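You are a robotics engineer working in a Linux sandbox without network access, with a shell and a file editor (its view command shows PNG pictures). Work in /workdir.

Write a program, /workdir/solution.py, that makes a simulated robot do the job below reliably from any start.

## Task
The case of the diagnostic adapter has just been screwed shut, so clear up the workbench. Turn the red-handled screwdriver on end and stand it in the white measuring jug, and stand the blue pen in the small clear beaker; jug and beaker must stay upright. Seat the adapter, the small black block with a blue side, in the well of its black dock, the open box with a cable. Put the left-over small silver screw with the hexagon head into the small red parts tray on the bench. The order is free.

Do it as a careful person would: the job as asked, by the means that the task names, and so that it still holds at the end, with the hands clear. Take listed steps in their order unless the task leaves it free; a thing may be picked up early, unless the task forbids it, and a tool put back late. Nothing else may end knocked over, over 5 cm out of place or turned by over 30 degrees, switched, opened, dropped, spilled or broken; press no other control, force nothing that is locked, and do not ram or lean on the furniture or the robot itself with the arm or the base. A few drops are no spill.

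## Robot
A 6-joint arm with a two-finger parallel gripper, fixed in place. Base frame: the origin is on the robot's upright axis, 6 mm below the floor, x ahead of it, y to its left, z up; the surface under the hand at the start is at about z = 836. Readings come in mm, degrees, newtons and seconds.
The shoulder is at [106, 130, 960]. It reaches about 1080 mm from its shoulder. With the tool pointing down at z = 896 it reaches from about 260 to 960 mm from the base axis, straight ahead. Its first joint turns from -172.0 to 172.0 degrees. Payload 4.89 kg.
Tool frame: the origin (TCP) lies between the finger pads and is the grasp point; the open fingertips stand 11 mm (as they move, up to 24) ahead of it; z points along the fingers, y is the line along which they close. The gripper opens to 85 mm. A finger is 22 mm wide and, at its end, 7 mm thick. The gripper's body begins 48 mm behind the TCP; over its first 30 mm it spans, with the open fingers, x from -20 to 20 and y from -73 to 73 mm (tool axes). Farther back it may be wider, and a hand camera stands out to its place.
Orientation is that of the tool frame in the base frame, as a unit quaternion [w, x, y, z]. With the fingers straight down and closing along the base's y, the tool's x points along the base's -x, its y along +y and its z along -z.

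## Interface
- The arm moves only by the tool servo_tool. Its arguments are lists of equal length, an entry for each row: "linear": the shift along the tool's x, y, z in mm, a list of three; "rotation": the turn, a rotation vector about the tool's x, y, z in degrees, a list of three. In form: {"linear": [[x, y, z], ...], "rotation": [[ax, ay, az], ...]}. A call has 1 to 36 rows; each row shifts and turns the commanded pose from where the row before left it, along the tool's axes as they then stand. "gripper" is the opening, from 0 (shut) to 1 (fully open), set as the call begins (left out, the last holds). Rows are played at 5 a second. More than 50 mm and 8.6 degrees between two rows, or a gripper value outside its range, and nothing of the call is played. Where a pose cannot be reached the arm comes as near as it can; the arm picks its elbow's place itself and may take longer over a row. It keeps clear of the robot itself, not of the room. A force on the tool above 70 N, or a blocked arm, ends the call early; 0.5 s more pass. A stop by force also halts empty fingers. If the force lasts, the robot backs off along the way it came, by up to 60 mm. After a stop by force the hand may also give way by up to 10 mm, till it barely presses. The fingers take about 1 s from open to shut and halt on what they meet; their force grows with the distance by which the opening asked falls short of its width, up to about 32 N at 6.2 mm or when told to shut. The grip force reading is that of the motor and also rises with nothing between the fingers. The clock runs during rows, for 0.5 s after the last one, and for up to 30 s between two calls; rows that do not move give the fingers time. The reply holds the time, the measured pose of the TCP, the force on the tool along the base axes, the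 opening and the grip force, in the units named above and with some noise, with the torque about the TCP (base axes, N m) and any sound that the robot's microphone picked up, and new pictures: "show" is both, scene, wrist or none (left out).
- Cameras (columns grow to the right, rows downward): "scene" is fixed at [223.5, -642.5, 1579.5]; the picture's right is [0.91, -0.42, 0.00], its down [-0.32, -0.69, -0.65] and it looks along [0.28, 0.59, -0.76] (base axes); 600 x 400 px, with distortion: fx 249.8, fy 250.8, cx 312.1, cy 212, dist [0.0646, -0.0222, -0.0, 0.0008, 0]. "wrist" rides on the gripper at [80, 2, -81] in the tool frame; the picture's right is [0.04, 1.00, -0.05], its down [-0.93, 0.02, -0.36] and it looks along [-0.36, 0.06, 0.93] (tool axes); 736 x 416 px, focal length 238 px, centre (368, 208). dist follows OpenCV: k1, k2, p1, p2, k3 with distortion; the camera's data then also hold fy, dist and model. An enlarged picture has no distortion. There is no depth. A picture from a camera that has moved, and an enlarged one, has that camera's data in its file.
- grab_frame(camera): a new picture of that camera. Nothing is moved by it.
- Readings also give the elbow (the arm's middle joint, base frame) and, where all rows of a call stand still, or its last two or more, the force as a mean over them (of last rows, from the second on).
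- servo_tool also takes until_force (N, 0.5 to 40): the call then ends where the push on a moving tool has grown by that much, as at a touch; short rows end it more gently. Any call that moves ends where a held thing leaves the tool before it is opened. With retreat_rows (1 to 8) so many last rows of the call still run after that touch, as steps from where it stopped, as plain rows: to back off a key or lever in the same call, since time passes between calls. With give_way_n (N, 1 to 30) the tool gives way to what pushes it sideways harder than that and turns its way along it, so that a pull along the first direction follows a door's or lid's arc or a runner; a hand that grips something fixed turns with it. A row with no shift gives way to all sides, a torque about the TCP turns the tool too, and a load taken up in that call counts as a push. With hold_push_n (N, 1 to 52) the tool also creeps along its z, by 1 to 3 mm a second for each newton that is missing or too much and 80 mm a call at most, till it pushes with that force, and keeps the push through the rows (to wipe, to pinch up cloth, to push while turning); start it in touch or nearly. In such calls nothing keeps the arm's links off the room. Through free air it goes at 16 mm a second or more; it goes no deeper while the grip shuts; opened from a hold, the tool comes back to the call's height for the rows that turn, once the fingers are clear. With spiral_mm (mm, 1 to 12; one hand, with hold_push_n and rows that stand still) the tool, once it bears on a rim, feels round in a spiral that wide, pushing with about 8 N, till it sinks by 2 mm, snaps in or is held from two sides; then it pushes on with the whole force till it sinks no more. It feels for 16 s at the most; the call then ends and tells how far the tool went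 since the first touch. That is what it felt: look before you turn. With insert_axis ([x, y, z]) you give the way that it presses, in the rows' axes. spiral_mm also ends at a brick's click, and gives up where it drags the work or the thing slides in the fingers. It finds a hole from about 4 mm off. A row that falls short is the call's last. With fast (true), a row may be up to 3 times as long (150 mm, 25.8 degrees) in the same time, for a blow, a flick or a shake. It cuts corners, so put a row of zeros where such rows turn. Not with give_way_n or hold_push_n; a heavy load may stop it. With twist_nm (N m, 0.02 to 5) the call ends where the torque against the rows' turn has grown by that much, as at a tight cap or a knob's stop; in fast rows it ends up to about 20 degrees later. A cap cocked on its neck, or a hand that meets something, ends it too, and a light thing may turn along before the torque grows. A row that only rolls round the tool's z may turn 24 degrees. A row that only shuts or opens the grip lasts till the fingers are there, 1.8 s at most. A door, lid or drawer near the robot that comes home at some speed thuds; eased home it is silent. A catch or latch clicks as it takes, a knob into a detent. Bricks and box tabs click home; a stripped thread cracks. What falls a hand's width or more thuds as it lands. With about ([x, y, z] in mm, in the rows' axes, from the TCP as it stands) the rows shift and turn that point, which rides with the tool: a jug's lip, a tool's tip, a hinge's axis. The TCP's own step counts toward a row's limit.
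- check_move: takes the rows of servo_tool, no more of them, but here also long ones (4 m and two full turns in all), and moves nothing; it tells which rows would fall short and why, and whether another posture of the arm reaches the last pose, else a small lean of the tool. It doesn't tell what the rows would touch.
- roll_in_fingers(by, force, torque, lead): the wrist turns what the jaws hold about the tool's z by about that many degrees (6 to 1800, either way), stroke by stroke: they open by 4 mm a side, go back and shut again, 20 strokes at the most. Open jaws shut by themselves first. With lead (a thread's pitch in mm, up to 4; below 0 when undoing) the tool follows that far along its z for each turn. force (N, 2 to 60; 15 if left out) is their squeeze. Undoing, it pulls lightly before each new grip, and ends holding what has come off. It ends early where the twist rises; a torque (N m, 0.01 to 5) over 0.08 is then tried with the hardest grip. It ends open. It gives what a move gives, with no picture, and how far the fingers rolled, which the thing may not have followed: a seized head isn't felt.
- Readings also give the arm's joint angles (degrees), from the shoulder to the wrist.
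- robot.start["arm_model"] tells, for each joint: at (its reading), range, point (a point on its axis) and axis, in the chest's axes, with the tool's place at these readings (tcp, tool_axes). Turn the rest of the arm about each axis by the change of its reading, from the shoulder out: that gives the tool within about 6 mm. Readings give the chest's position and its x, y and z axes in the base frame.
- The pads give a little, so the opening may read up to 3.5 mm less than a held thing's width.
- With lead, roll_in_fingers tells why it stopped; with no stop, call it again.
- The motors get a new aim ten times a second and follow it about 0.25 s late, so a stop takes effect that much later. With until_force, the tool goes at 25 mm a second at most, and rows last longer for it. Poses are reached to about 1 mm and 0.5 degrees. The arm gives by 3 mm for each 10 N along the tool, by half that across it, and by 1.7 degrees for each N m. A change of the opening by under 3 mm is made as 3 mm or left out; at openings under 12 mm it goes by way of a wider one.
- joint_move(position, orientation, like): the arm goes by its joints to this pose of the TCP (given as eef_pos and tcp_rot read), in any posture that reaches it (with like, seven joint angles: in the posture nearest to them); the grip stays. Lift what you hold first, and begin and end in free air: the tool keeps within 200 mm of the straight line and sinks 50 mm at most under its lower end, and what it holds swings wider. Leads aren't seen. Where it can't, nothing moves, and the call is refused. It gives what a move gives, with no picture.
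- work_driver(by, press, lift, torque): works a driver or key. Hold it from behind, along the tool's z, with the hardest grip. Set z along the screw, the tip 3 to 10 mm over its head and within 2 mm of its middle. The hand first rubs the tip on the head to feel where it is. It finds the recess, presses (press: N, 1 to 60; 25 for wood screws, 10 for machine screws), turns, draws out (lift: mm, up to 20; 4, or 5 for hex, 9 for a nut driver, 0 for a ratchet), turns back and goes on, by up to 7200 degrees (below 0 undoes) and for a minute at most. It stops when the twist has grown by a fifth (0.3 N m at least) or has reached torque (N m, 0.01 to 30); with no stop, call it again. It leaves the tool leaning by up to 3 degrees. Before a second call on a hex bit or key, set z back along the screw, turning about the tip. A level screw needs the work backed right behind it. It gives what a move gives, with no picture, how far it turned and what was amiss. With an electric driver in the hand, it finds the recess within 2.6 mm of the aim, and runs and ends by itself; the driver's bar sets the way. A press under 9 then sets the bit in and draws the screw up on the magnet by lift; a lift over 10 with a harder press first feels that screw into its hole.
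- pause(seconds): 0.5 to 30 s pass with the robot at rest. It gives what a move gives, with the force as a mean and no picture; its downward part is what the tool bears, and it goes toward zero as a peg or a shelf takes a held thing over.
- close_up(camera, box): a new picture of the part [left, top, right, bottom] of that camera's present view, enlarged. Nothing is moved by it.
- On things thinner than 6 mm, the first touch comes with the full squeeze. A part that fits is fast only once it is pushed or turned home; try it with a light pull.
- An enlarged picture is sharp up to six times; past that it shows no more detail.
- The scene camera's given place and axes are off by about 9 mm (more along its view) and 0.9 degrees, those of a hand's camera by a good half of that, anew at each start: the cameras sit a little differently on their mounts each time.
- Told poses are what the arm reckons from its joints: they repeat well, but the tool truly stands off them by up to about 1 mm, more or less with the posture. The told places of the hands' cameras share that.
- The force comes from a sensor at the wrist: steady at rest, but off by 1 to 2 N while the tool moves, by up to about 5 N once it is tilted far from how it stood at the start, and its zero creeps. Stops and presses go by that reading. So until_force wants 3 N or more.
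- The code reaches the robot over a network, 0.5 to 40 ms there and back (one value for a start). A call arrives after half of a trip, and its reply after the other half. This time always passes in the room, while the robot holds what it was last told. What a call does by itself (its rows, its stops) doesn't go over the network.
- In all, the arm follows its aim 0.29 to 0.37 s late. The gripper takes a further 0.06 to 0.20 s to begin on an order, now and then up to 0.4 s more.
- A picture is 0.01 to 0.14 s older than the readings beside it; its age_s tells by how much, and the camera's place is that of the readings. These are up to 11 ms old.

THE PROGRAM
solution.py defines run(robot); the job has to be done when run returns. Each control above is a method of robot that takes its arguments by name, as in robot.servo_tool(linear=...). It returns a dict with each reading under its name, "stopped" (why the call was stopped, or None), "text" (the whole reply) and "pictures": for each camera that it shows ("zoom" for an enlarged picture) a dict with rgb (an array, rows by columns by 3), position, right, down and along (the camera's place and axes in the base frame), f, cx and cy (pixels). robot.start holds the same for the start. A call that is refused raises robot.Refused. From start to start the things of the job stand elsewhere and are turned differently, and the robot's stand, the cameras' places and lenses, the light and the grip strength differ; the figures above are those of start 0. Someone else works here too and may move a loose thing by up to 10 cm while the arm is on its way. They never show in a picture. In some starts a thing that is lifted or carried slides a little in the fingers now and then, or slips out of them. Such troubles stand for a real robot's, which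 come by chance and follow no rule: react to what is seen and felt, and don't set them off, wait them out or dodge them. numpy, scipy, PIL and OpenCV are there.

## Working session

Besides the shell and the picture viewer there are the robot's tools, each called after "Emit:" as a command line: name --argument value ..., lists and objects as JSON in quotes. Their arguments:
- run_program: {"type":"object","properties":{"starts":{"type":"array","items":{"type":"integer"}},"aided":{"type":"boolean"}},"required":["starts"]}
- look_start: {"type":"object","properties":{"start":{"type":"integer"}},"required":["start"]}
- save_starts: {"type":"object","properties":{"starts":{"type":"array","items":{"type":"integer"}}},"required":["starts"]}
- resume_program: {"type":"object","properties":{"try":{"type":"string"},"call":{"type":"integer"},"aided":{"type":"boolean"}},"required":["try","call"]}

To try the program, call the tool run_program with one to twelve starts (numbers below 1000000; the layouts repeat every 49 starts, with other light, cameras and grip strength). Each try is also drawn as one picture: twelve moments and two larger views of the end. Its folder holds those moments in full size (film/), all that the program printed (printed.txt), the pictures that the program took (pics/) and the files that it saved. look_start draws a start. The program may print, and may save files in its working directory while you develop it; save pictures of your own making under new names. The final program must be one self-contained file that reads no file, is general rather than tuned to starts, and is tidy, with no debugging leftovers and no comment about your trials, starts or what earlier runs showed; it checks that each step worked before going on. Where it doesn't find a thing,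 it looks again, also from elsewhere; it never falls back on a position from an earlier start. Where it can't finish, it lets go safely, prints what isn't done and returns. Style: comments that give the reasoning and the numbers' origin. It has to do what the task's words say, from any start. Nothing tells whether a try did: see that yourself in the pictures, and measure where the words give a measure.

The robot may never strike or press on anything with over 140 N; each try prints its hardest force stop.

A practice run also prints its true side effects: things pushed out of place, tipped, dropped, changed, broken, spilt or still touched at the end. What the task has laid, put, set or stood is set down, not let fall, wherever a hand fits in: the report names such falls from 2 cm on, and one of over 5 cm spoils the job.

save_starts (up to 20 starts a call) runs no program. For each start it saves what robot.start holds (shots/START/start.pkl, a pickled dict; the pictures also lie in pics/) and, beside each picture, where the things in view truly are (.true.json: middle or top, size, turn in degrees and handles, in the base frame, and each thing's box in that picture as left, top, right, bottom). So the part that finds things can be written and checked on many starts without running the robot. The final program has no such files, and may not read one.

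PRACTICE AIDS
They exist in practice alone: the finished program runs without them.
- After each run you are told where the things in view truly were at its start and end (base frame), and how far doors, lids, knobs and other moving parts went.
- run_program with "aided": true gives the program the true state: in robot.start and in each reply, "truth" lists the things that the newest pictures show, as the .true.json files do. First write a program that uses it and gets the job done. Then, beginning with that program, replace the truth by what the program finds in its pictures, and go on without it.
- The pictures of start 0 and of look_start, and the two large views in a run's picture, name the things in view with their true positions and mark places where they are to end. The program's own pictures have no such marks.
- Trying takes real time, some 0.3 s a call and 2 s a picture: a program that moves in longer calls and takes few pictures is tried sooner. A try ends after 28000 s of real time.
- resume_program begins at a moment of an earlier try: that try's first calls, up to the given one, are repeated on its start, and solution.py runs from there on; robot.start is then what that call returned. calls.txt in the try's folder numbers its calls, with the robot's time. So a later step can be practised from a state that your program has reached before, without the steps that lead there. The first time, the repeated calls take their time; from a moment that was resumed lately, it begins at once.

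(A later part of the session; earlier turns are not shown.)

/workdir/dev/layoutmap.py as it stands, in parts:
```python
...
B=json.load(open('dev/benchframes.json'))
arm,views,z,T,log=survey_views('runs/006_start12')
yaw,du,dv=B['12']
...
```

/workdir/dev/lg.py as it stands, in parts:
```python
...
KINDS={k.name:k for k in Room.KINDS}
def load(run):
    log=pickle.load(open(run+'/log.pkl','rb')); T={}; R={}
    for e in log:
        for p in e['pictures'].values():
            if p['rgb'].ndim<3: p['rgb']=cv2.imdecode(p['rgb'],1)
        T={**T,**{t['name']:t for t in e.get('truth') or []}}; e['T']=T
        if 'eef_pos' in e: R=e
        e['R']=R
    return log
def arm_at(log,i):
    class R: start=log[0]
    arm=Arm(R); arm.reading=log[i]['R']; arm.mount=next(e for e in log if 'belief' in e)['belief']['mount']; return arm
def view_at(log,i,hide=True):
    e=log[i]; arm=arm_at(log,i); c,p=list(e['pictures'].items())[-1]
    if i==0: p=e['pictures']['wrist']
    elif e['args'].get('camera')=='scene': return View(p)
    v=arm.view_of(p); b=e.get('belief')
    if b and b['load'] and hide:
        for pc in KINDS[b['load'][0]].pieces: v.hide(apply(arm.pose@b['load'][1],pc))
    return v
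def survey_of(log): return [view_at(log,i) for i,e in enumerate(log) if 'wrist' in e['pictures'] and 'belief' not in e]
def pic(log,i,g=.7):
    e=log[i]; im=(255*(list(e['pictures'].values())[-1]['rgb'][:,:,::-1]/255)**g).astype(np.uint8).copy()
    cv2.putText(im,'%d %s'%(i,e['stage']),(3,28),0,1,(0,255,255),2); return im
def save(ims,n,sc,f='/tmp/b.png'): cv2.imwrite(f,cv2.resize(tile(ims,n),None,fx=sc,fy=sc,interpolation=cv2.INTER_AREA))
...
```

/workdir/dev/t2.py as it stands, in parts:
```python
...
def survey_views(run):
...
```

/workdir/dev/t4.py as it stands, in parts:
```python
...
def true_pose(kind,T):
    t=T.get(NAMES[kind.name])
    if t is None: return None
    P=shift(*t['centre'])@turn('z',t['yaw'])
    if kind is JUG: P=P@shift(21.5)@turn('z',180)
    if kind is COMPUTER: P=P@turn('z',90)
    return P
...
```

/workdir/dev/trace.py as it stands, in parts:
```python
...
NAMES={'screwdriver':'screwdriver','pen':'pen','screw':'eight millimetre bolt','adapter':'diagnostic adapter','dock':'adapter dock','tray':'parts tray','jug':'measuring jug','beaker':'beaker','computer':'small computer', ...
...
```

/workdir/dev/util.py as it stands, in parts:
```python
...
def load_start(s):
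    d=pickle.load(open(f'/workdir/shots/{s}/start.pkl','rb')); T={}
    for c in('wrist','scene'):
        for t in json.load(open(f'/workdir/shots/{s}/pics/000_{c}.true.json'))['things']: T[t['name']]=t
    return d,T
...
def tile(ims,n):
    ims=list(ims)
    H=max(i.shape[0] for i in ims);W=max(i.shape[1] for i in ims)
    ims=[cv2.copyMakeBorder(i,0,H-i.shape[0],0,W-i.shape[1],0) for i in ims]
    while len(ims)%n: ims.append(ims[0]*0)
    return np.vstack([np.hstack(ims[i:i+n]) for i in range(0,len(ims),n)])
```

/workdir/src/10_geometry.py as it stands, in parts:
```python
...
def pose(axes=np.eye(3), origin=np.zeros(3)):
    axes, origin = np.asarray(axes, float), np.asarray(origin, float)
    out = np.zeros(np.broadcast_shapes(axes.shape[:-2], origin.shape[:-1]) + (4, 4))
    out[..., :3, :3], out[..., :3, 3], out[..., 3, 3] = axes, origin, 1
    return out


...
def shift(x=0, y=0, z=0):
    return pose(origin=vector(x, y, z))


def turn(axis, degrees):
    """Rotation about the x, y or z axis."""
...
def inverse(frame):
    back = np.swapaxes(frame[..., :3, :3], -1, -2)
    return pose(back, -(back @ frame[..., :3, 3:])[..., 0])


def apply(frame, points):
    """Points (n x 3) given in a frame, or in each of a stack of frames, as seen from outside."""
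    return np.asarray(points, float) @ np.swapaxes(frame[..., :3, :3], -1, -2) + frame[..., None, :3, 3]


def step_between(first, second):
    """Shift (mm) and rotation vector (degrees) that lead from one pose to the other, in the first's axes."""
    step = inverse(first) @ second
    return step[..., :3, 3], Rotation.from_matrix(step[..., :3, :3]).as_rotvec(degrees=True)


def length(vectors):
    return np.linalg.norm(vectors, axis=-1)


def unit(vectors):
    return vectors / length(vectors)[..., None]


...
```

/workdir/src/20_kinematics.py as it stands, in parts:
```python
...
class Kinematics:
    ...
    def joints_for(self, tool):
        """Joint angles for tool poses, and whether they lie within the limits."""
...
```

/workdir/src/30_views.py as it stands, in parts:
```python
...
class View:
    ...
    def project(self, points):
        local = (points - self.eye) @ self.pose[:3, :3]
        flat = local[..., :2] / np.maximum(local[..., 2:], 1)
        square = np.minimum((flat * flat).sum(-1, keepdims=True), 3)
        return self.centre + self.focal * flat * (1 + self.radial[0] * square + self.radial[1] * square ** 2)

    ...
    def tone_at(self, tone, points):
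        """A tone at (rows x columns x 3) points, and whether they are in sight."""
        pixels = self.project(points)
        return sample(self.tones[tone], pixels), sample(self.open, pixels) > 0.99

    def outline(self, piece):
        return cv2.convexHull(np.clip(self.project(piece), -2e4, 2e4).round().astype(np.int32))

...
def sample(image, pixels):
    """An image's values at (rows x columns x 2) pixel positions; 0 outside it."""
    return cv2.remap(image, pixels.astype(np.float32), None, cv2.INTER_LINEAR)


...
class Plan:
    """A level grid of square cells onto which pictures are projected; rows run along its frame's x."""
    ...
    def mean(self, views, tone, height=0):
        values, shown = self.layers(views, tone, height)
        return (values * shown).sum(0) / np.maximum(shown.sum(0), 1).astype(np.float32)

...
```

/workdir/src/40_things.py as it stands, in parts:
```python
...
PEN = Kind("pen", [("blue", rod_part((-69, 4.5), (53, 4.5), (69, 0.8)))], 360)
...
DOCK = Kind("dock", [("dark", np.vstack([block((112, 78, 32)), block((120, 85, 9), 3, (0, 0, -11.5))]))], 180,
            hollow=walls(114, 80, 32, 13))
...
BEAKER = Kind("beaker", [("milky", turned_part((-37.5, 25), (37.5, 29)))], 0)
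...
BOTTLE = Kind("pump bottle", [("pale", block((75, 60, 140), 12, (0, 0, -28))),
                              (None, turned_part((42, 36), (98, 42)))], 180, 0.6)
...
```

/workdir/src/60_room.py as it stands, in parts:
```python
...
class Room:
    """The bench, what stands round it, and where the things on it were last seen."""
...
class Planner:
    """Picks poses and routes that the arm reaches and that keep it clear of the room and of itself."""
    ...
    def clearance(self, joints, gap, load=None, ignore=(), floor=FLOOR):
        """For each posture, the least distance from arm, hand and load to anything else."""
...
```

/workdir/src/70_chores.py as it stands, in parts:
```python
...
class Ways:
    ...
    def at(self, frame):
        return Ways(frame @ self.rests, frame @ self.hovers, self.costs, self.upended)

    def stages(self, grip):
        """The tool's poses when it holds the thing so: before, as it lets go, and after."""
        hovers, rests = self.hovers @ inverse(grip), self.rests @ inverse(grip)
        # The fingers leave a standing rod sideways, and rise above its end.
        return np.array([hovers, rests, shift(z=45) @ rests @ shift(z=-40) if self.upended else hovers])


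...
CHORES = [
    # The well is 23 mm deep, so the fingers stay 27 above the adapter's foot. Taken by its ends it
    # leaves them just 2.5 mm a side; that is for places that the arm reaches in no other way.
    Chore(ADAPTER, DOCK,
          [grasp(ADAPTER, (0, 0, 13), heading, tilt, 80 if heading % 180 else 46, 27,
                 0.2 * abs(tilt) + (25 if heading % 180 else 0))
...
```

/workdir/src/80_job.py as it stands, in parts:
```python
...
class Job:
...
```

View /tmp/b.png

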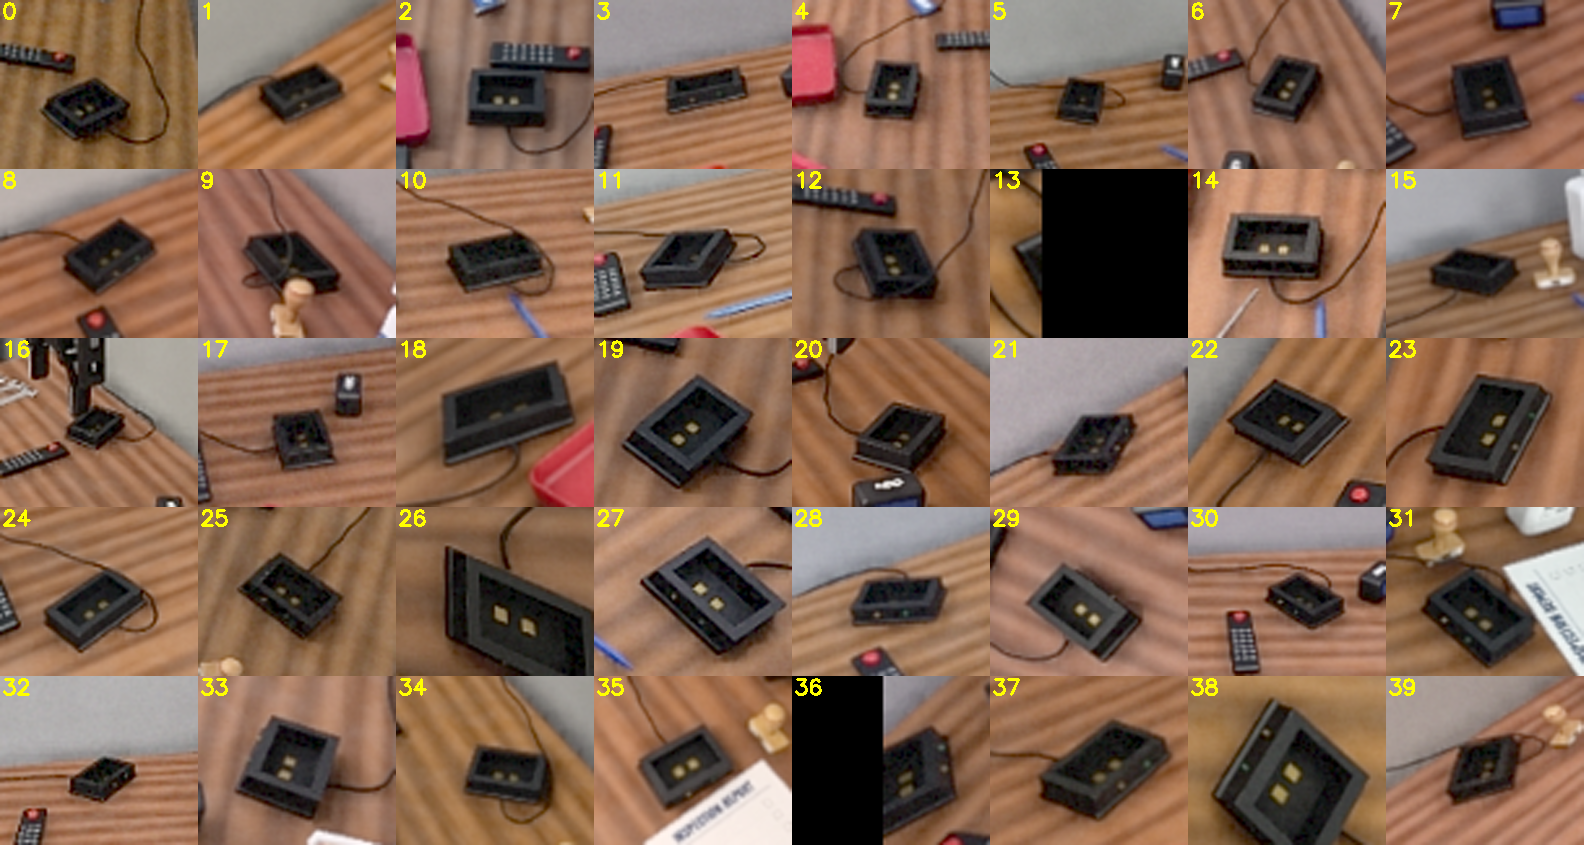

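```bash
cd /workdir && python - <<'E'
import sys; sys.path.insert(0,'dev')
from lg import *
ims=[]
def crop(v,P,name):
    pl=Plan(P@shift(z=16),(-130,-130),(130,130),0.8)
    im=sample(v.rgb,v.project(pl.points))[::-1,::-1,::-1]
    im=(255*(im/255)**.5).astype(np.uint8).copy(); cv2.putText(im,name,(2,18),0,.7,(0,255,255),2); return im
for r in ['010_start9','010_start10','010_start11','009_start5','010_start2','010_start14','006_start12','006_start13']:
    if r[:3]=='006':
        arm,views,z,T,log=survey_views('runs/'+r)
    else:
        log=load('runs/'+r); T=log[17]['T']; views=survey_of(log)+[view_at(log,i) for i in range(17,22) if log[i]['pictures']]
    P=true_pose(DOCK,T)
    views=[v for v in views if v.tone_at('dark',P[None,None,:3,3])[1].all()]
    views.sort(key=lambda v:-v.focal[0]/length(v.eye-P[:3,3])*unit(v.eye-P[:3,3])[2]**2)
    ims+=[crop(v,P,r[9:]) for v in views[:2]]
cv2.imwrite('/tmp/b.png',tile(ims,4))
E
sed -n '/TAKE SCREWDRIVER/,$p' runs/010_start8/trace.txt; grep -h -E 'home|done\?' runs/010_*/trace.txt | awk '{$1="";$2="";print}' | sort | tr '\n' ';'
```

```text
 97 186.3 TAKE SCREWDRIVER
 97 186.3   route 1 [-29   0 112 102  93 -16] room 102 0.0s
 99 189.6   find screwdriver 0.99 (-1.8,-1.0|-0)
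 99 189.6   grasp w 24 x -67 tilt 34 0.9s
 99 189.6   route 1 [ -2  -2 134 128 124 -83] room 34 0.0s
101 194.4   find screwdriver 0.99 (-0.2,-0.7|-0)
104 199.4   feel [ 0.1 -0.6  0.3] F [0.6, -0.9, -0.2]
105 201.7   gap 0 -> 24.0
106 201.7   seen [ 0.6 -0.5 -1.1  0.2  1.2 -0.3]
107 203.4 SET_DOWN SCREWDRIVER
107 203.4   route 3 [ -77    3   88   73   61 -125] room 19 0.2s
109 210.0   slid [  1.2  -0.3 -15.4  -0.2  14.   -0.1] tip 39.7
109 210.0   route 1 [ -72    1   89   81   72 -115] room 19 0.0s
110 211.9    INHAND off [ -4.4   0.3  15.  -14.1] gap 24.0
111 211.9   slid [-0.6  0.   5.6  0.1 -5.9  0. ] tip 15.9
111 211.9   route 1 [ -74    1   88   77   67 -119] room 19 0.0s
112 213.6    INHAND off [-3.3 -0.2  9.6 -8.1] gap 24.0
113 213.6   slid [ 1.1 -0.5 -6.9  0.   8.1 -0.1] tip 20.9
114 213.6    INHAND off [ -6.7   0.3  15.6 -16.2] gap None
114 213.6   home jug 6936 0.00 1.00
115 220.6    MOVED measuring jug [383.0, -409.0, 894.0] -> [377.0, -415.0, 894.0] -166.0 0
116 221.9    MOVED measuring jug [377.0, -415.0, 894.0] -> [374.0, -416.0, 894.0] -167.0 0
116 221.9   feel [ 0.3  0.1 -0.6] F [0.9, 1.0, 0.4]
117 221.9   home jug 17781 0.00 1.00
118 223.8    MOVED screwdriver [364.0, -409.0, 936.0] -> [360.0, -411.0, 925.0] -134.0 62
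118 223.8   gap 38 -> 38.0
119 225.9   route 1 [ -65  -14  107  103   93 -161] room 87 0.0s
121 229.0   route 1 [ -71   27   55   56   87 -143] room 108 0.0s
123 231.4   done? screwdriver 1.00 0.77
123 231.4   route 1 [-22 -13  86  78  88 -15] room 140 0.0s
  done? adapter 1.00 0.78;  done? adapter 1.00 0.79;  done? adapter 1.00 0.88;  done? adapter 1.00 0.93;  done? adapter 1.00 0.95;  done? pen 0.97 0.78;  done? pen 1.00 0.88;  done? pen 1.00 0.90;  done? pen 1.00 0.92;  done? pen 1.00 0.95;  done? screw 1.00 0.99;  done? screw 1.00 0.99;  done? screw 1.00 1.00;  done? screw 1.00 1.00;  done? screw 1.00 1.00;  done? screw 1.00 1.00;  done? screwdriver 1.00 0.60;  done? screwdriver 1.00 0.77;  done? screwdriver 1.00 0.80;  done? screwdriver 1.00 0.81;  done? screwdriver 1.00 0.83;  done? screwdriver 1.00 0.83;  home beaker 10421 0.00 0.99;  home beaker 11302 0.00 1.00;  home beaker 1328 0.00 1.00;  home beaker 2309 0.00 1.00;  home beaker 2496 0.00 1.00;  home beaker 2832 0.00 1.00;  home beaker 4852 0.00 1.00;  home beaker 7746 0.00 0.99;  home beaker 8357 0.00 1.00;  home beaker 9906 0.00 1.00;  home dock 0 0.00 0.00;  home dock 12204 0.02 0.98;  home dock 12210 0.02 0.98;  home dock 12321 0.02 0.98;  home dock 12342 0.03 0.97;  home dock 12593 0.02 0.98;  home dock 1540 0.00 1.00;  home dock 1735 0.00 1.00;  home dock 3269 0.00 1.00;  home dock 3731 0.00 1.00;  home dock 4425 0.01 0.98;  home dock 462 0.00 1.00;  home dock 5153 0.00 1.00;  home dock 6318 0.00 1.00;  home dock 7255 0.05 0.93;  home dock 8647 0.00 0.96;  home jug 17781 0.00 1.00;  home jug 1893 0.00 1.00;  home jug 19382 0.00 0.95;  home jug 1979 0.00 1.00;  home jug 20285 0.00 1.00;  home jug 20687 0.00 1.00;  home jug 2071 0.00 1.00;  home jug 2254 0.00 1.00;  home jug 25685 0.00 1.00;  home jug 28228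 0.00 0.99;  home jug 6893 0.00 1.00;  home jug 6936 0.00 1.00;  home tray 32010 0.00 1.00;  home tray 36384 0.00 0.99;  home tray 38750 0.12 0.76;  home tray 41399 0.41 0.44;  home tray 41730 0.00 1.00;  home tray 43797 0.00 1.00;  home tray 45160 0.22 0.72;  home tray 51112 0.00 0.99;  home tray 55460 0.00 1.00;  home tray 62716 0.00 1.00;  home tray 64268 0.11 0.81;  home tray 86922 0.00 1.00;
```

View /tmp/b.png

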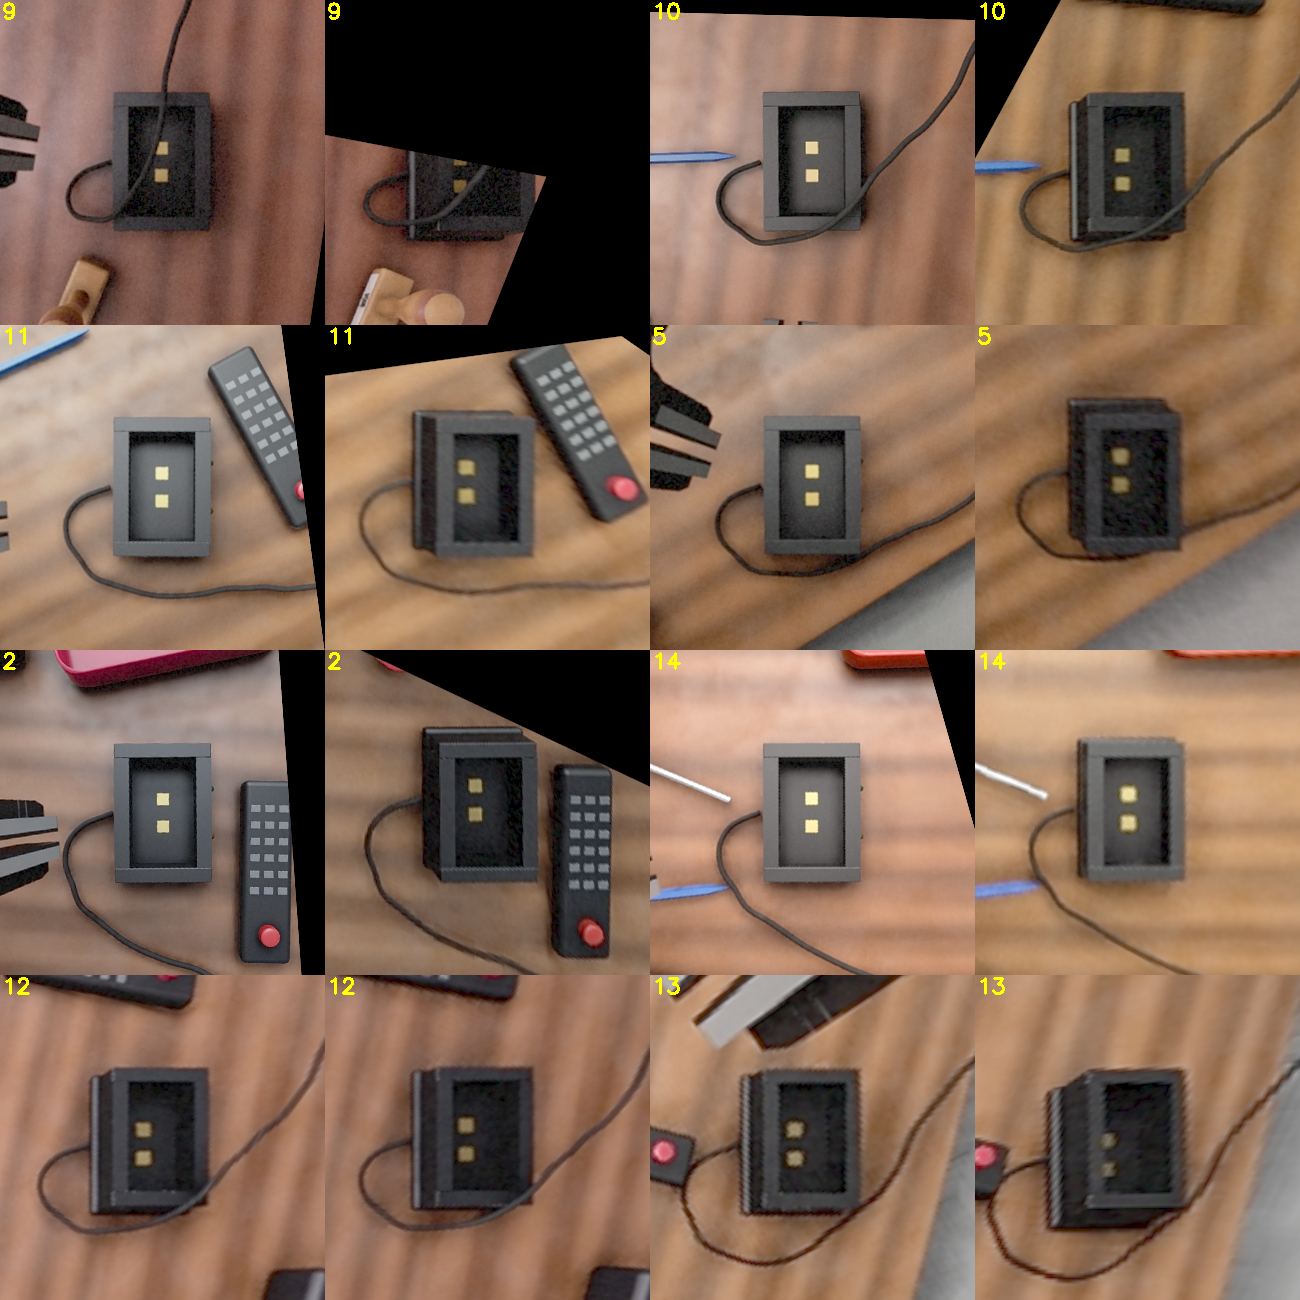

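```bash
cd /workdir && python - <<'E'
import sys; sys.path.insert(0,'dev')
from lg import *
log=load('runs/010_start9')
for i in list(range(24,38))+list(range(48,57)):
    e=log[i]; t=[t for t in e.get('truth',[]) if t['name']=='diagnostic adapter']
    print(i,e['call'],e.get('time_s'),e.get('eef_pos'),e.get('force'),e.get('ft_torque'),e.get('finger_gap'),[(x['centre'],x['yaw'],x['tilt'],x['foot_top_z']) for x in t],(e.get('stopped') or '')[:110])
print(log[31]['text'])
print(log[35]['text'])
E
```

```text
24 servo_tool 49.7 [702.4, -183.9, 917.9] [0.1, 1.1, 1.6] [-0.2, -0.06, 0.13] 60.5 [([697.0, -177.0, 847.0], 131.0, 0, [822.0, 872.0])] 
25 servo_tool 52.1 [702.7, -183.5, 879.1] [0.2, 0.8, 1.7] [-0.18, -0.06, 0.11] 60.5 [([697.0, -177.0, 847.0], 131.0, 0, [822.0, 872.0])] 
26 servo_tool 53.5 [703.2, -183.5, 872.7] [0.0, 0.9, 1.8] [-0.17, -0.1, 0.11] 60.5 [([697.0, -177.0, 847.0], 131.0, 0, [822.0, 872.0])] 
27 servo_tool 56.3 [703.1, -183.5, 872.6] [-0.1, 0.6, 1.9] [-0.16, -0.11, 0.12] 46.0 [([697.0, -177.0, 847.0], 131.0, 0, [822.0, 872.0])] 
28 servo_tool 57.9 [702.4, -183.8, 917.9] [0.3, 1.2, -0.5] [-0.18, -0.02, 0.12] 46.0 [([697.0, -177.0, 892.0], 132.0, 0, [867.0, 917.0])] 
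29 servo_tool 63.2 [946.5, -249.1, 937.6] [0.9, 1.3, -0.6] [-0.28, 0.23, -0.03] 46.0 [([951.0, -242.0, 912.0], 54.0, 0, [886.0, 937.0])] 
30 grab_frame None None None None None [([951.0, -242.0, 912.0], 54.0, 0, [886.0, 937.0])] 
31 servo_tool 65.5 [947.0, -248.9, 909.3] [1.2, 0.6, 0.9] [-0.21, 0.21, 0.01] 46.0 [([952.0, -242.0, 883.0], 54.0, 0, [858.0, 908.0])] stopped in row 9: the force on the tool changed by as much as was asked; the commanded pose now lies on the ro
32 servo_tool 66.9 [945.9, -248.8, 936.4] [1.1, 0.7, -1.0] [-0.18, 0.21, 0.0] 46.0 [([951.0, -242.0, 910.0], 55.0, 0, [885.0, 936.0])] 
33 servo_tool 69.5 [884.7, -115.2, 928.0] [0.7, 0.4, -1.4] [-0.12, 0.15, -0.06] 46.0 [([892.0, -112.0, 902.0], 22.0, 0, [877.0, 927.0])] 
34 servo_tool 72.3 [885.1, -115.7, 879.1] [0.8, 0.5, -0.9] [-0.15, 0.22, -0.04] 46.0 [([893.0, -112.0, 853.0], 22.0, 0, [828.0, 878.0])] 
35 servo_tool 74.2 [884.6, -115.0, 873.2] [1.0, 0.7, 0.8] [-0.03, 0.09, -0.04] 46.0 [([892.0, -112.0, 847.0], 22.0, 0, [822.0, 872.0])] stopped in row 7: the force on the tool changed by as much as was asked; the commanded pose now lies on the ro
36 servo_tool 76.0 [884.6, -115.0, 873.2] [0.5, 0.5, 0.2] [-0.13, 0.13, -0.06] 60.1 [([892.0, -112.0, 847.0], 22.0, 0, [822.0, 872.0])] 
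37 servo_tool 77.6 [884.7, -115.1, 927.7] [0.7, 0.6, 0.1] [-0.16, 0.15, -0.09] 60.1 [([892.0, -112.0, 847.0], 22.0, 0, [822.0, 872.0])] 
48 servo_tool 96.8 [883.8, -115.9, 917.9] [0.9, 0.5, -1.8] [-0.11, 0.18, -0.07] 46.4 [([892.0, -112.0, 891.0], 23.0, 0, [866.0, 917.0])] 
49 servo_tool 100.0 [948.0, -249.2, 937.1] [1.1, 1.2, -0.8] [-0.26, 0.24, -0.01] 46.0 [([953.0, -242.0, 910.0], 53.0, 0, [885.0, 936.0])] 
50 grab_frame None None None None None [([953.0, -242.0, 910.0], 53.0, 0, [885.0, 936.0])] 
51 servo_tool 102.3 [947.8, -249.6, 909.7] [1.6, 0.9, 0.9] [-0.23, 0.21, -0.02] 46.0 [([953.0, -242.0, 883.0], 53.0, 0, [858.0, 908.0])] stopped in row 9: the force on the tool changed by as much as was asked; the commanded pose now lies on the ro
52 servo_tool 103.8 [947.5, -248.9, 936.5] [0.9, 1.0, -0.9] [-0.22, 0.2, 0.0] 46.0 [([953.0, -241.0, 910.0], 53.0, 0, [885.0, 935.0])] 
53 servo_tool 106.3 [884.6, -115.2, 926.8] [1.0, 0.2, -1.5] [-0.11, 0.17, -0.02] 46.0 [([893.0, -112.0, 900.0], 21.0, 1, [875.0, 925.0])] 
54 servo_tool 109.1 [885.2, -114.8, 879.8] [0.9, 0.4, -1.5] [-0.11, 0.19, -0.04] 46.0 [([894.0, -111.0, 853.0], 21.0, 0, [828.0, 878.0])] 
55 servo_tool 111.1 [884.6, -115.5, 873.4] [0.9, 0.7, 0.7] [-0.15, 0.27, -0.07] 46.0 [([893.0, -112.0, 847.0], 21.0, 0, [822.0, 872.0])] stopped in row 7: the force on the tool changed by as much as was asked; the commanded pose now lies on the ro
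56 servo_tool 112.7 [884.6, -115.5, 873.4] [0.9, 0.7, 0.6] [-0.15, 0.21, -0.06] 60.1 [([893.0, -112.0, 847.0], 21.0, 0, [822.0, 872.0])] 
time_s: 65.5
eef_pos: [947.0, -248.9, 909.3]
tcp_rot: [-0.123, 0.858, 0.434, 0.247]
force: [1.2, 0.6, 0.9]
ft_torque: [-0.21, 0.21, 0.01]
finger_gap: 46.0
gripper_force: 80.2
joint angles: [-32.2, 64.3, 0.0, 30.7, 97.8, 58.1, 94.9]
elbow: [388.0, -197.9, 1143.9]
joints allow a turn about the tool's z of: [80.0, -270.0]
chest position: [0.2, -0.1, 960.0]
chest axes: [[1.0, 0.0, 0.0], [0.0, 1.0, 0.0], [0.0, 0.0, 1.0]]
stopped in row 9: the force on the tool changed by as much as was asked; the commanded pose now lies on the row's line, as far along as the tool got
time_s: 74.2
eef_pos: [884.6, -115.0, 873.2]
tcp_rot: [-0.052, 0.944, 0.181, 0.271]
force: [1.0, 0.7, 0.8]
ft_torque: [-0.03, 0.09, -0.04]
finger_gap: 46.0
gripper_force: 80.5
joint angles: [-23.6, 44.6, 0.0, 80.3, 148.6, 67.9, 139.4]
elbow: [335.9, -113.1, 1263.0]
joints allow a turn about the tool's z of: [30.0, -310.0]
chest position: [0.2, -0.1, 960.0]
chest axes: [[1.0, 0.0, 0.0], [0.0, 1.0, 0.0], [0.0, 0.0, 1.0]]
stopped in row 7: the force on the tool changed by as much as was asked; the commanded pose now lies on the row's line, as far along as the tool got
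```

```bash
cd /workdir && cat > dev/calls.py <<'E'
import sys; sys.path.insert(0,'dev')
from lg import *
log=load(sys.argv[1]); names=sys.argv[4].split(',')
for i in range(int(sys.argv[2]),min(len(log),int(sys.argv[3])+1)):
    e=log[i]; t=[t for t in e.get('truth',[]) if any(n in t['name'] for n in names) and 'centre' in t]
    b=e.get('belief') or {}; o=''
    if b.get('load'):
        P=arm_at(log,i).pose@b['load'][1]; o='bel %s dip %.0f'%(np.round(P[:3,3]),np.degrees(np.arcsin(-P[2,0])))
    print(i,e['call'][:5],e.get('time_s',''),len(e['args'].get('linear',[])),e.get('force',''),e.get('finger_gap',''),e.get('gripper_force',''),*[(x['centre'],x.get('yaw'),x.get('tilt')) for x in t],o,(e.get('stopped') or '')[:50])
E
python dev/calls.py runs/010_start8 104 120 screwdriver,jug; python dev/calls.py runs/010_start9 136 148 screwdriver,jug;  python dev/lg.py runs/010_start8 3 0.55 106 123
```

```text
104 servo 199.4 4 [0.6, -0.9, -0.2] 38.4 0.1 ([415.0, -84.0, 844.0], -98.0, 0) ([383.0, -409.0, 894.0], -170.0, 0)  
105 servo 201.7 5 [0.6, -0.7, -0.2] 24.0 46.5 ([414.0, -84.0, 844.0], -98.0, 0) ([383.0, -409.0, 894.0], -170.0, 0)  
106 grab_  0    ([414.0, -84.0, 844.0], -98.0, 0) ([383.0, -409.0, 894.0], -170.0, 0) bel [414. -83. 844.] dip 0 
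107 servo 203.4 5 [0.7, -1.3, -2.0] 24.0 46.8 ([414.0, -83.0, 889.0], -98.0, 0) ([383.0, -409.0, 894.0], -170.0, 0) bel [414. -82. 889.] dip 0 
108 servo 210.0 28 [0.6, 1.3, -0.2] 24.0 46.3 ([396.0, -381.0, 1075.0], -137.0, 67) ([383.0, -409.0, 894.0], -170.0, 0) bel [ 396. -381. 1075.] dip 67 
109 grab_  0    ([396.0, -381.0, 1075.0], -137.0, 67) ([383.0, -409.0, 894.0], -170.0, 0) bel [ 396. -381. 1075.] dip 67 
110 servo 211.9 5 [0.8, 0.6, -0.2] 24.0 46.4 ([385.0, -390.0, 1085.0], -137.0, 54) ([383.0, -409.0, 894.0], -170.0, 0) bel [ 394. -381. 1075.] dip 68 
111 grab_  0    ([385.0, -390.0, 1085.0], -137.0, 54) ([383.0, -409.0, 894.0], -170.0, 0) bel [ 394. -381. 1075.] dip 68 
112 servo 213.6 4 [0.1, 1.1, 0.2] 24.0 47.0 ([388.0, -387.0, 1081.0], -137.0, 60) ([383.0, -409.0, 894.0], -170.0, 0) bel [ 394. -382. 1074.] dip 68 
113 grab_  0    ([388.0, -387.0, 1081.0], -137.0, 60) ([383.0, -409.0, 894.0], -170.0, 0) bel [ 394. -382. 1074.] dip 68 
114 grab_  0    ([388.0, -387.0, 1081.0], -137.0, 60) ([383.0, -409.0, 894.0], -170.0, 0) bel [ 398. -378. 1071.] dip 76 
115 servo 220.6 31 [0.8, 1.7, 0.7] 24.0 46.5 ([366.0, -409.0, 941.0], -137.0, 60) ([377.0, -415.0, 894.0], -166.0, 0) bel [ 375. -399.  931.] dip 76 
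116 servo 221.9 3 [0.9, 1.0, 0.4] 24.0 46.6 ([364.0, -409.0, 936.0], -137.0, 59) ([374.0, -416.0, 894.0], -167.0, 0) bel [ 373. -400.  926.] dip 76 
117 grab_  0    ([364.0, -409.0, 936.0], -137.0, 59) ([374.0, -416.0, 894.0], -167.0, 0) bel [ 373. -400.  926.] dip 76 
118 servo 223.8 4 [0.5, 0.8, 1.2] 38.0 0.0 ([360.0, -411.0, 925.0], -134.0, 62) ([374.0, -417.0, 894.0], -166.0, 0)  
119 servo 225.9 7 [0.7, 0.5, 0.7] 38.0 0.1 ([360.0, -411.0, 925.0], -134.0, 62) ([374.0, -417.0, 894.0], -166.0, 0)  
120 servo 229.0 11 [0.6, -0.9, -0.3] 4.0 0.1 ([360.0, -411.0, 925.0], -134.0, 62) ([374.0, -417.0, 894.0], -166.0, 0)  
136 servo 275.2 5 [1.2, 1.4, 1.5] 24.1 84.9 ([569.0, 3.0, 834.0], 72.0, 0) ([255.0, -282.0, 884.0], 59.0, 0)  
137 grab_  0    ([569.0, 3.0, 834.0], 72.0, 0) ([255.0, -282.0, 884.0], 59.0, 0) bel [569.   1. 835.] dip -0 
138 servo 276.9 5 [1.1, 0.8, -0.2] 24.1 84.7 ([569.0, 3.0, 878.0], 72.0, 0) ([255.0, -282.0, 884.0], 59.0, 0) bel [568.   1. 878.] dip 0 
139 servo 283.5 29 [-0.8, 0.3, 0.1] 24.1 84.3 ([224.0, -259.0, 1060.0], -8.0, 68) ([255.0, -282.0, 884.0], 59.0, 0) bel [ 224. -259. 1063.] dip 68 
140 grab_  0    ([224.0, -259.0, 1060.0], -8.0, 68) ([255.0, -282.0, 884.0], 59.0, 0) bel [ 224. -259. 1063.] dip 68 
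141 servo 285.2 5 [-0.8, 0.0, -0.1] 24.1 84.4 ([229.0, -270.0, 1067.0], 1.0, 65) ([255.0, -282.0, 884.0], 59.0, 0) bel [ 225. -268. 1064.] dip 68 
142 grab_  0    ([229.0, -270.0, 1067.0], 1.0, 65) ([255.0, -282.0, 884.0], 59.0, 0) bel [ 225. -268. 1064.] dip 68 
143 grab_  0    ([229.0, -270.0, 1067.0], 1.0, 65) ([255.0, -282.0, 884.0], 59.0, 0) bel [ 225. -268. 1064.] dip 68 
144 servo 292.1 31 [-1.4, -0.1, 0.0] 24.1 84.7 ([263.0, -266.0, 928.0], 2.0, 65) ([260.0, -282.0, 884.0], 58.0, 0) bel [ 258. -264.  926.] dip 68 
145 servo 293.5 4 [-1.0, 0.2, 0.0] 24.1 84.5 ([262.0, -268.0, 923.0], 0.0, 65) ([260.0, -282.0, 884.0], 58.0, 0) bel [ 257. -266.  920.] dip 68 
146 grab_  0    ([262.0, -268.0, 923.0], 0.0, 65) ([260.0, -282.0, 884.0], 58.0, 0) bel [ 257. -266.  920.] dip 68 
147 servo 295.4 4 [-0.8, -0.1, 0.9] 37.6 0.1 ([260.0, -265.0, 915.0], 7.0, 62) ([261.0, -281.0, 884.0], 59.0, 0)  
148 servo 297.4 7 [-0.9, -0.1, 0.1] 37.6 0.2 ([260.0, -265.0, 915.0], 7.0, 62) ([261.0, -281.0, 884.0], 59.0, 0)  
```

View /tmp/b.png

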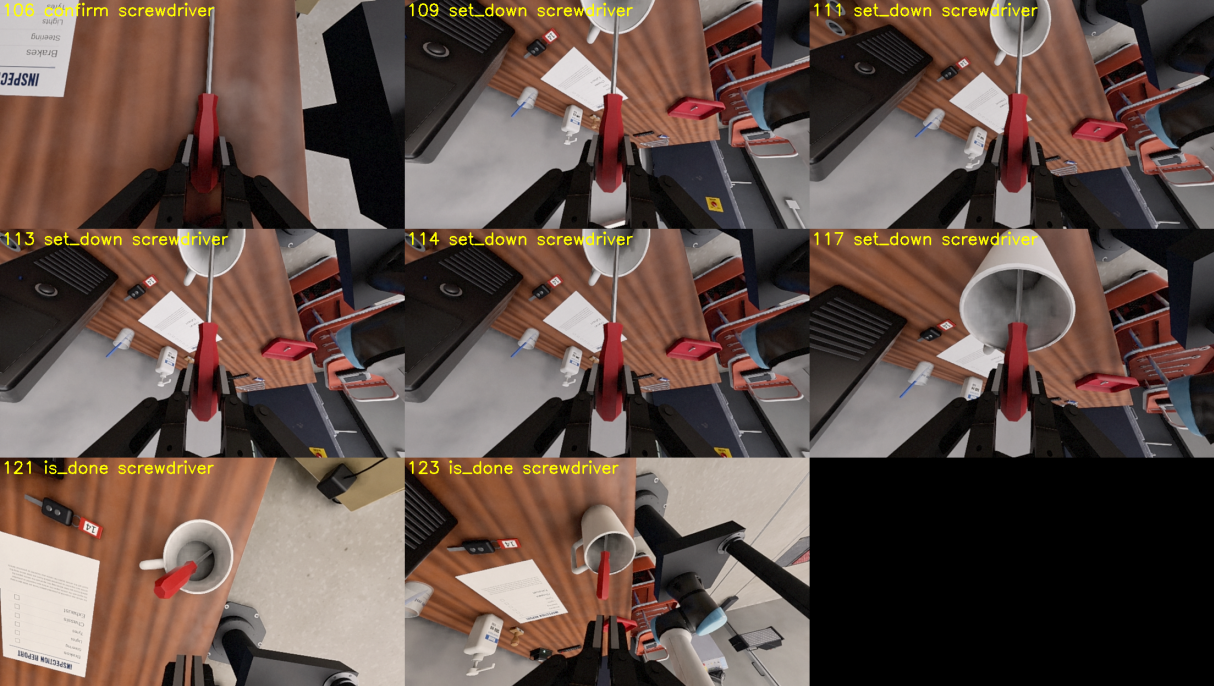

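```bash
cd /workdir && cat > dev/slides.py <<'E'
import sys; sys.path.insert(0,'dev')
from lg import *
for r in sorted(sum([glob.glob(a) for a in sys.argv[1:]],[])):
    log=load(r); ref=None; o=[]
    for i,e in enumerate(log):
        b=e.get('belief') or {}
        if not b.get('load'): ref=None; continue
        t=[t for t in e.get('truth',[]) if t['name']==NAMES[b['load'][0]]]
        if not t or e['args'].get('gripper',0)>0: continue
        R=e['R']; w,x,y,z=R['tcp_rot']; P=pose(Rotation.from_quat([x,y,z,w]).as_matrix(),R['eef_pos'])
        c=apply(inverse(P),[t[0]['centre']])[0]
        if ref is None:
            R=log[i-1]['R']; w,x,y,z=R['tcp_rot']; ref=apply(inverse(pose(Rotation.from_quat([x,y,z,w]).as_matrix(),R['eef_pos'])),[log[i-1]['T'][t[0]['name']]['centre']])[0]; k=0
        k+=e['call']=='servo_tool'
        if length(c-ref)>1.9: o.append('%d(+%d) %s %s gap%.0f'%(i,k,b['load'][0],np.round(c-ref,0),e['R']['finger_gap']))
        ref=c
    print(r[5:],'F%.0f'%max(e.get('gripper_force',0) for e in log),*o,sep=' | ')
E
python dev/slides.py 'runs/00[89]*' 'runs/010*'; grep -h -E 'slid|seen' runs/010_start{2,10,11}/trace.txt
```

```text
008_start0 | F32
008_start1 | F38 | 54(+2) pen [-0.  1.  2.] gap9
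009_start2 | F39 | 76(+2) pen [ 2. -1. -7.] gap9
009_start3 | F72 | 101(+2) screwdriver [ 2.  1. -1.] gap24
009_start4 | F45 | 95(+2) screwdriver [-78. -37.  91.] gap0
009_start5 | F40 | 89(+1) pen [-0. -0. 55.] gap0 | 91(+2) pen [316. -58.  27.] gap0 | 92(+3) pen [-112.  491. -160.] gap0 | 95(+4) pen [ 1. -1. -3.] gap0 | 96(+5) pen [-91.   0. -13.] gap0 | 97(+6) pen [-6.  0.  1.] gap0
009_start6 | F23 | 77(+2) pen [-63.  33.  67.] gap0 | 92(+1) pen [-18.   7.  49.] gap0 | 94(+2) pen [ 130.  447. -121.] gap0 | 95(+3) pen [ 439. -340. -491.] gap0 | 98(+4) pen [-4. -7. -6.] gap0 | 99(+5) pen [-86.   0. -34.] gap0 | 100(+6) pen [-3.  8.  3.] gap0 | 117(+2) screwdriver [ 2. -1. -0.] gap24
009_start7 | F85
010_start10 | F55
010_start11 | F20
010_start14 | F54
010_start2 | F39
010_start8 | F47 | 29(+2) adapter [ 1. -0.  7.] gap80 | 49(+1) screw [-1. -2. 47.] gap0
010_start9 | F85
 71 134.1   seen [-2.7 -0.2  2.1 -0.1 -5.2  0.4]
 74 142.8   slid [-3.4  0.   2.2 -0.1 -6.   0.4] tip 10.1
 76 148.0   slid [-1.2 -0.1  1.5 -0.1 -2.2  0.1] tip 4.4
 97 185.0   seen [ 0.2 -0.7 -1.6  0.2  3.1 -0.2]
101 196.7   slid [-0.4 -0.3 -0.2 -0.1 -0.8  0. ] tip 1.3
 70 130.8   seen [-2.6 -0.2 -0.6  0.  -2.2 -0.1]
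 74 145.5   slid [-2.  -0.1  0.4 -0.  -2.1  0. ] tip 3.5
 95 185.8   seen [ 1.3 -0.1 -8.3 -0.   8.3  0.1]
 98 195.2   slid [ 1.   0.4 -0.2 -0.3 -0.1  0.3] tip 1.3
 71 139.4   seen [-1.2  0.9 -0.3 -0.1 -1.9  0.4]
 74 149.1   slid [-2.8  0.1  1.8 -0.  -6.  -0. ] tip 9.6
 76 151.0   slid [ 0.6 -0.2 -0.4 -0.   0.7 -0.1] tip 1.4
 97 190.5   seen [ 0.5  0.2 -4.2  0.   4.  -0. ]
100 199.4   slid [ 0.6  0.1 -1.5  0.1  0.9 -0.1] tip 3.2
```

```bash
cd /workdir && cat >> dev/lg.py <<'E'
def job_at(log,i):
    class R: start=log[0]
    j=Job(R); j.arm=arm_at(log,i); b=log[i]['belief']; j.room=Room(b['bench']); j.room.places={KINDS[k]:v for k,v in b['places'].items()}
    j.planner=Planner(j.arm,j.room); return j
E
python - <<'E'
import sys; sys.path.insert(0,'dev')
from lg import *
log=load('runs/010_start14'); j=job_at(log,78); B=inverse(j.room.bench)
for k,P in j.room.places.items(): Q=B@P; print(k.name,Q[:3,3].round(),np.degrees(np.arctan2(Q[1,0],Q[0,0])).round())
print('root',apply(B,[j.arm.kinematics.root]))
c=CHORES[2]; ways=c.ways.at(j.room.places[BEAKER])
for g in c.grasps:
    st=ways.stages(inverse(g.tool)); J,ok=j.arm.kinematics.joints_for(st); ok=ok.all(0)
    room=np.array([j.planner.clearance(s[ok],g.opening,ignore=[PEN],floor=0) for s in J]) if ok.any() else np.zeros((3,1))
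    k=room.min(0).argmax(); print(g.cost,ok.sum(),room[:,k].round(),J[1][ok][k].round() if ok.any() else '')
save([pic(log,i) for i in range(70,77) if log[i]['pictures']][:2]+[cv2.imread('runs/010_start14/film/00_0s.png')],2,.8)
E
cat dev/layoutmap.py
```

```text
computer [458. 252. 160.] -0.0
pump bottle [564. 656.  98.] 94.0
jug [137. 410.  63.] 73.0
beaker [658. 592.  38.] 5.0
tray [  94. 1110.   15.] 89.0
remote control [ 425. 1165.    8.] -0.0
dock [281. 977.  16.] 177.0
stamp [569. 789.  39.] 9.0
screwdriver [223. 817.  12.] 64.0
pen [346. 832.   4.] 94.0
adapter [280. 977.  35.] -3.0
screw [  94. 1110.   10.] 179.0
root [[-256.41  504.15  124.5 ]]
15.0 172 [ -54. -122.  -62.] [-58.  66.  62. 200.  34. -15.]
10.0 186 [ 13. -20. -16.] [-51.  58.  75. 204.  69.   3.]
5.0 209 [-10. -11.  -4.] [-55.  59.  76. 211.  55.  -9.]
0.0 251 [  6. -11.  13.] [-52.  51.  78. 188.  69.   8.]
5.0 261 [-1. -6.  7.] [-52.  49.  74. 171.  68.   4.]
20.4 172 [  9. -23. -19.] [-52.  61.  72. 211.  63.  -5.]
15.399999999999999 188 [ 17. -16. -13.] [-51.  59.  75. 215.  75.  15.]
10.399999999999999 209 [  9. -11.   8.] [-52.  54.  78. 201.  71.  12.]
5.3999999999999995 248 [ 1. -6. 14.] [-52.  50.  77. 186.  69.   8.]
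10.399999999999999 256 [-5. -1.  2.] [-53.  48.  73. 169.  68.   3.]
import sys; sys.path.insert(0,'dev')
from t2 import *
B=json.load(open('dev/benchframes.json'))
arm,views,z,T,log=survey_views('runs/006_start12')
yaw,du,dv=B['12']
F=lambda s:turn('z',B[str(s)][0])@shift(B[str(s)][1],B[str(s)][2],0)
plan=Plan(F(12)@shift(z=z),(-100,-900),(1200,900),1)
acc=0;n=0
for v in views:
    px=v.project(plan.points); w=sample(v.open,px)[...,None]>.99; acc=acc+sample(v.rgb,px)*w.astype('f'); n=n+w
big=(acc/np.maximum(n,1)).astype(np.uint8)[:,:,::-1]//2+60; big=big.copy()
for s in range(40):
    d,T=load_start(s); I=inverse(F(s))
    px=lambda p:tuple(int(a) for a in (apply(I,[[p[0],p[1],0]])[0,:2]+(100,900))[::-1])
    cv2.putText(big,str(s),px((60,0)),0,.5,(255,255,255),1)
    for n,col in(('beaker',(255,255,0)),('adapter dock',(0,255,255)),('diagnostic adapter',(255,0,255)),('pen',(255,80,0)),('screwdriver',(0,0,255)),('measuring jug',(255,255,255)),('eight millimetre bolt',(0,255,0)),('parts tray',(0,0,120))):
        t=T[n]; a=np.radians(t['yaw']); e=np.array([np.cos(a),np.sin(a)])*t['size'][0]/2; cc=np.array(t['centre'][:2])
        if n=='beaker': cv2.circle(big,px(cc),29,col,1); cv2.putText(big,str(s),px(cc),0,.5,col,1)
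        else: cv2.line(big,px(cc-e),px(cc+e),col,2)
cv2.imwrite('/tmp/a.png',cv2.resize(big,None,fx=.8,fy=.8,interpolation=cv2.INTER_AREA))
```

View /tmp/b.png

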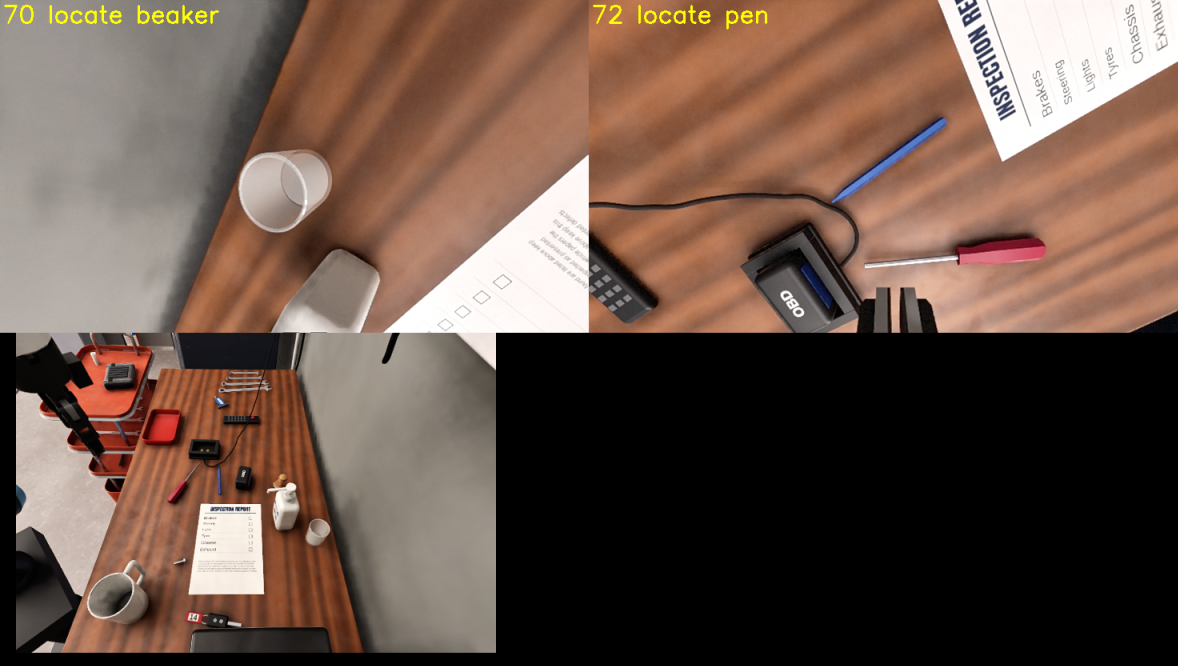

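```bash
cd /workdir && python - <<'E'
import sys; sys.path.insert(0,'dev')
from lg import *
B=json.load(open('dev/benchframes.json'))
F=lambda s:turn('z',B[str(s)][0])@shift(B[str(s)][1],B[str(s)][2],0)
ims=[]
for s in (2,8,9,10,11,14):
    log=load(f'runs/010_start{s}'); b=log[20]['belief']; print(s,np.round(step_between(F(s),b['bench']),1).ravel(), [ (k,v) for k,v in log[20]['T'].items() if 'sanit' in k][-1][1])
    if s in(14,10):
        P=b['places']['pump bottle']
        for v in survey_of(log):
            px=v.project(apply(P,BOTTLE.points))
            if (px>0).all() and (px<v.size).all():
                c=px.mean(0).astype(int); im=cv2.resize(v.rgb[:,:,::-1],None,fx=2,fy=2,interpolation=cv2.INTER_CUBIC)
                for pc in BOTTLE.pieces: cv2.polylines(im,[2*v.outline(apply(P,pc))],True,(0,255,0),1)
                im=cv2.copyMakeBorder(im,160,160,160,160,0); ims.append(im[2*c[1]:2*c[1]+320,2*c[0]:2*c[0]+320])
save(ims[:10],5,.8)
for s in range(40):
    d,T=load_start(s); t=T.get('sanitiser bottle'); p=T.get('sanitiser pump')
    if t and s<4: print(t,p)
E
```

```text
2 [ 397.6 -809.4  832.8    0.     0.     1.8] {'name': 'sanitiser bottle', 'centre': [732.0, -591.0, 910.0], 'size': [75.0, 60.0, 155.0], 'yaw': -136.0, 'tilt': 0, 'foot_top_z': [833.0, 988.0]}
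8 [ 389.6 -784.   831.8    0.     0.     1.2] {'name': 'sanitiser bottle', 'centre': [851.0, -218.0, 909.0], 'size': [75.0, 60.0, 155.0], 'yaw': -96.0, 'tilt': 0, 'foot_top_z': [832.0, 987.0]}
9 [ 400.3 -798.8  821.8    0.     0.     1.7] {'name': 'sanitiser bottle', 'centre': [773.0, -442.0, 899.0], 'size': [75.0, 60.0, 155.0], 'yaw': -129.0, 'tilt': 0, 'foot_top_z': [822.0, 977.0]}
10 [ 380.9 -797.6  828.2    0.     0.     1.3] {'name': 'sanitiser bottle', 'centre': [787.0, -521.0, 905.0], 'size': [75.0, 60.0, 155.0], 'yaw': -132.0, 'tilt': 0, 'foot_top_z': [827.0, 982.0]}
11 [ 389.8 -791.7  835.5    0.     0.     1.2] {'name': 'sanitiser bottle', 'centre': [798.0, -496.0, 913.0], 'size': [75.0, 60.0, 155.0], 'yaw': -130.0, 'tilt': 0, 'foot_top_z': [835.0, 990.0]}
14 [ 384.1 -794.7  835.5    0.     0.     1. ] {'name': 'sanitiser bottle', 'centre': [773.0, -437.0, 913.0], 'size': [75.0, 60.0, 155.0], 'yaw': -126.0, 'tilt': 0, 'foot_top_z': [835.0, 990.0]}
```

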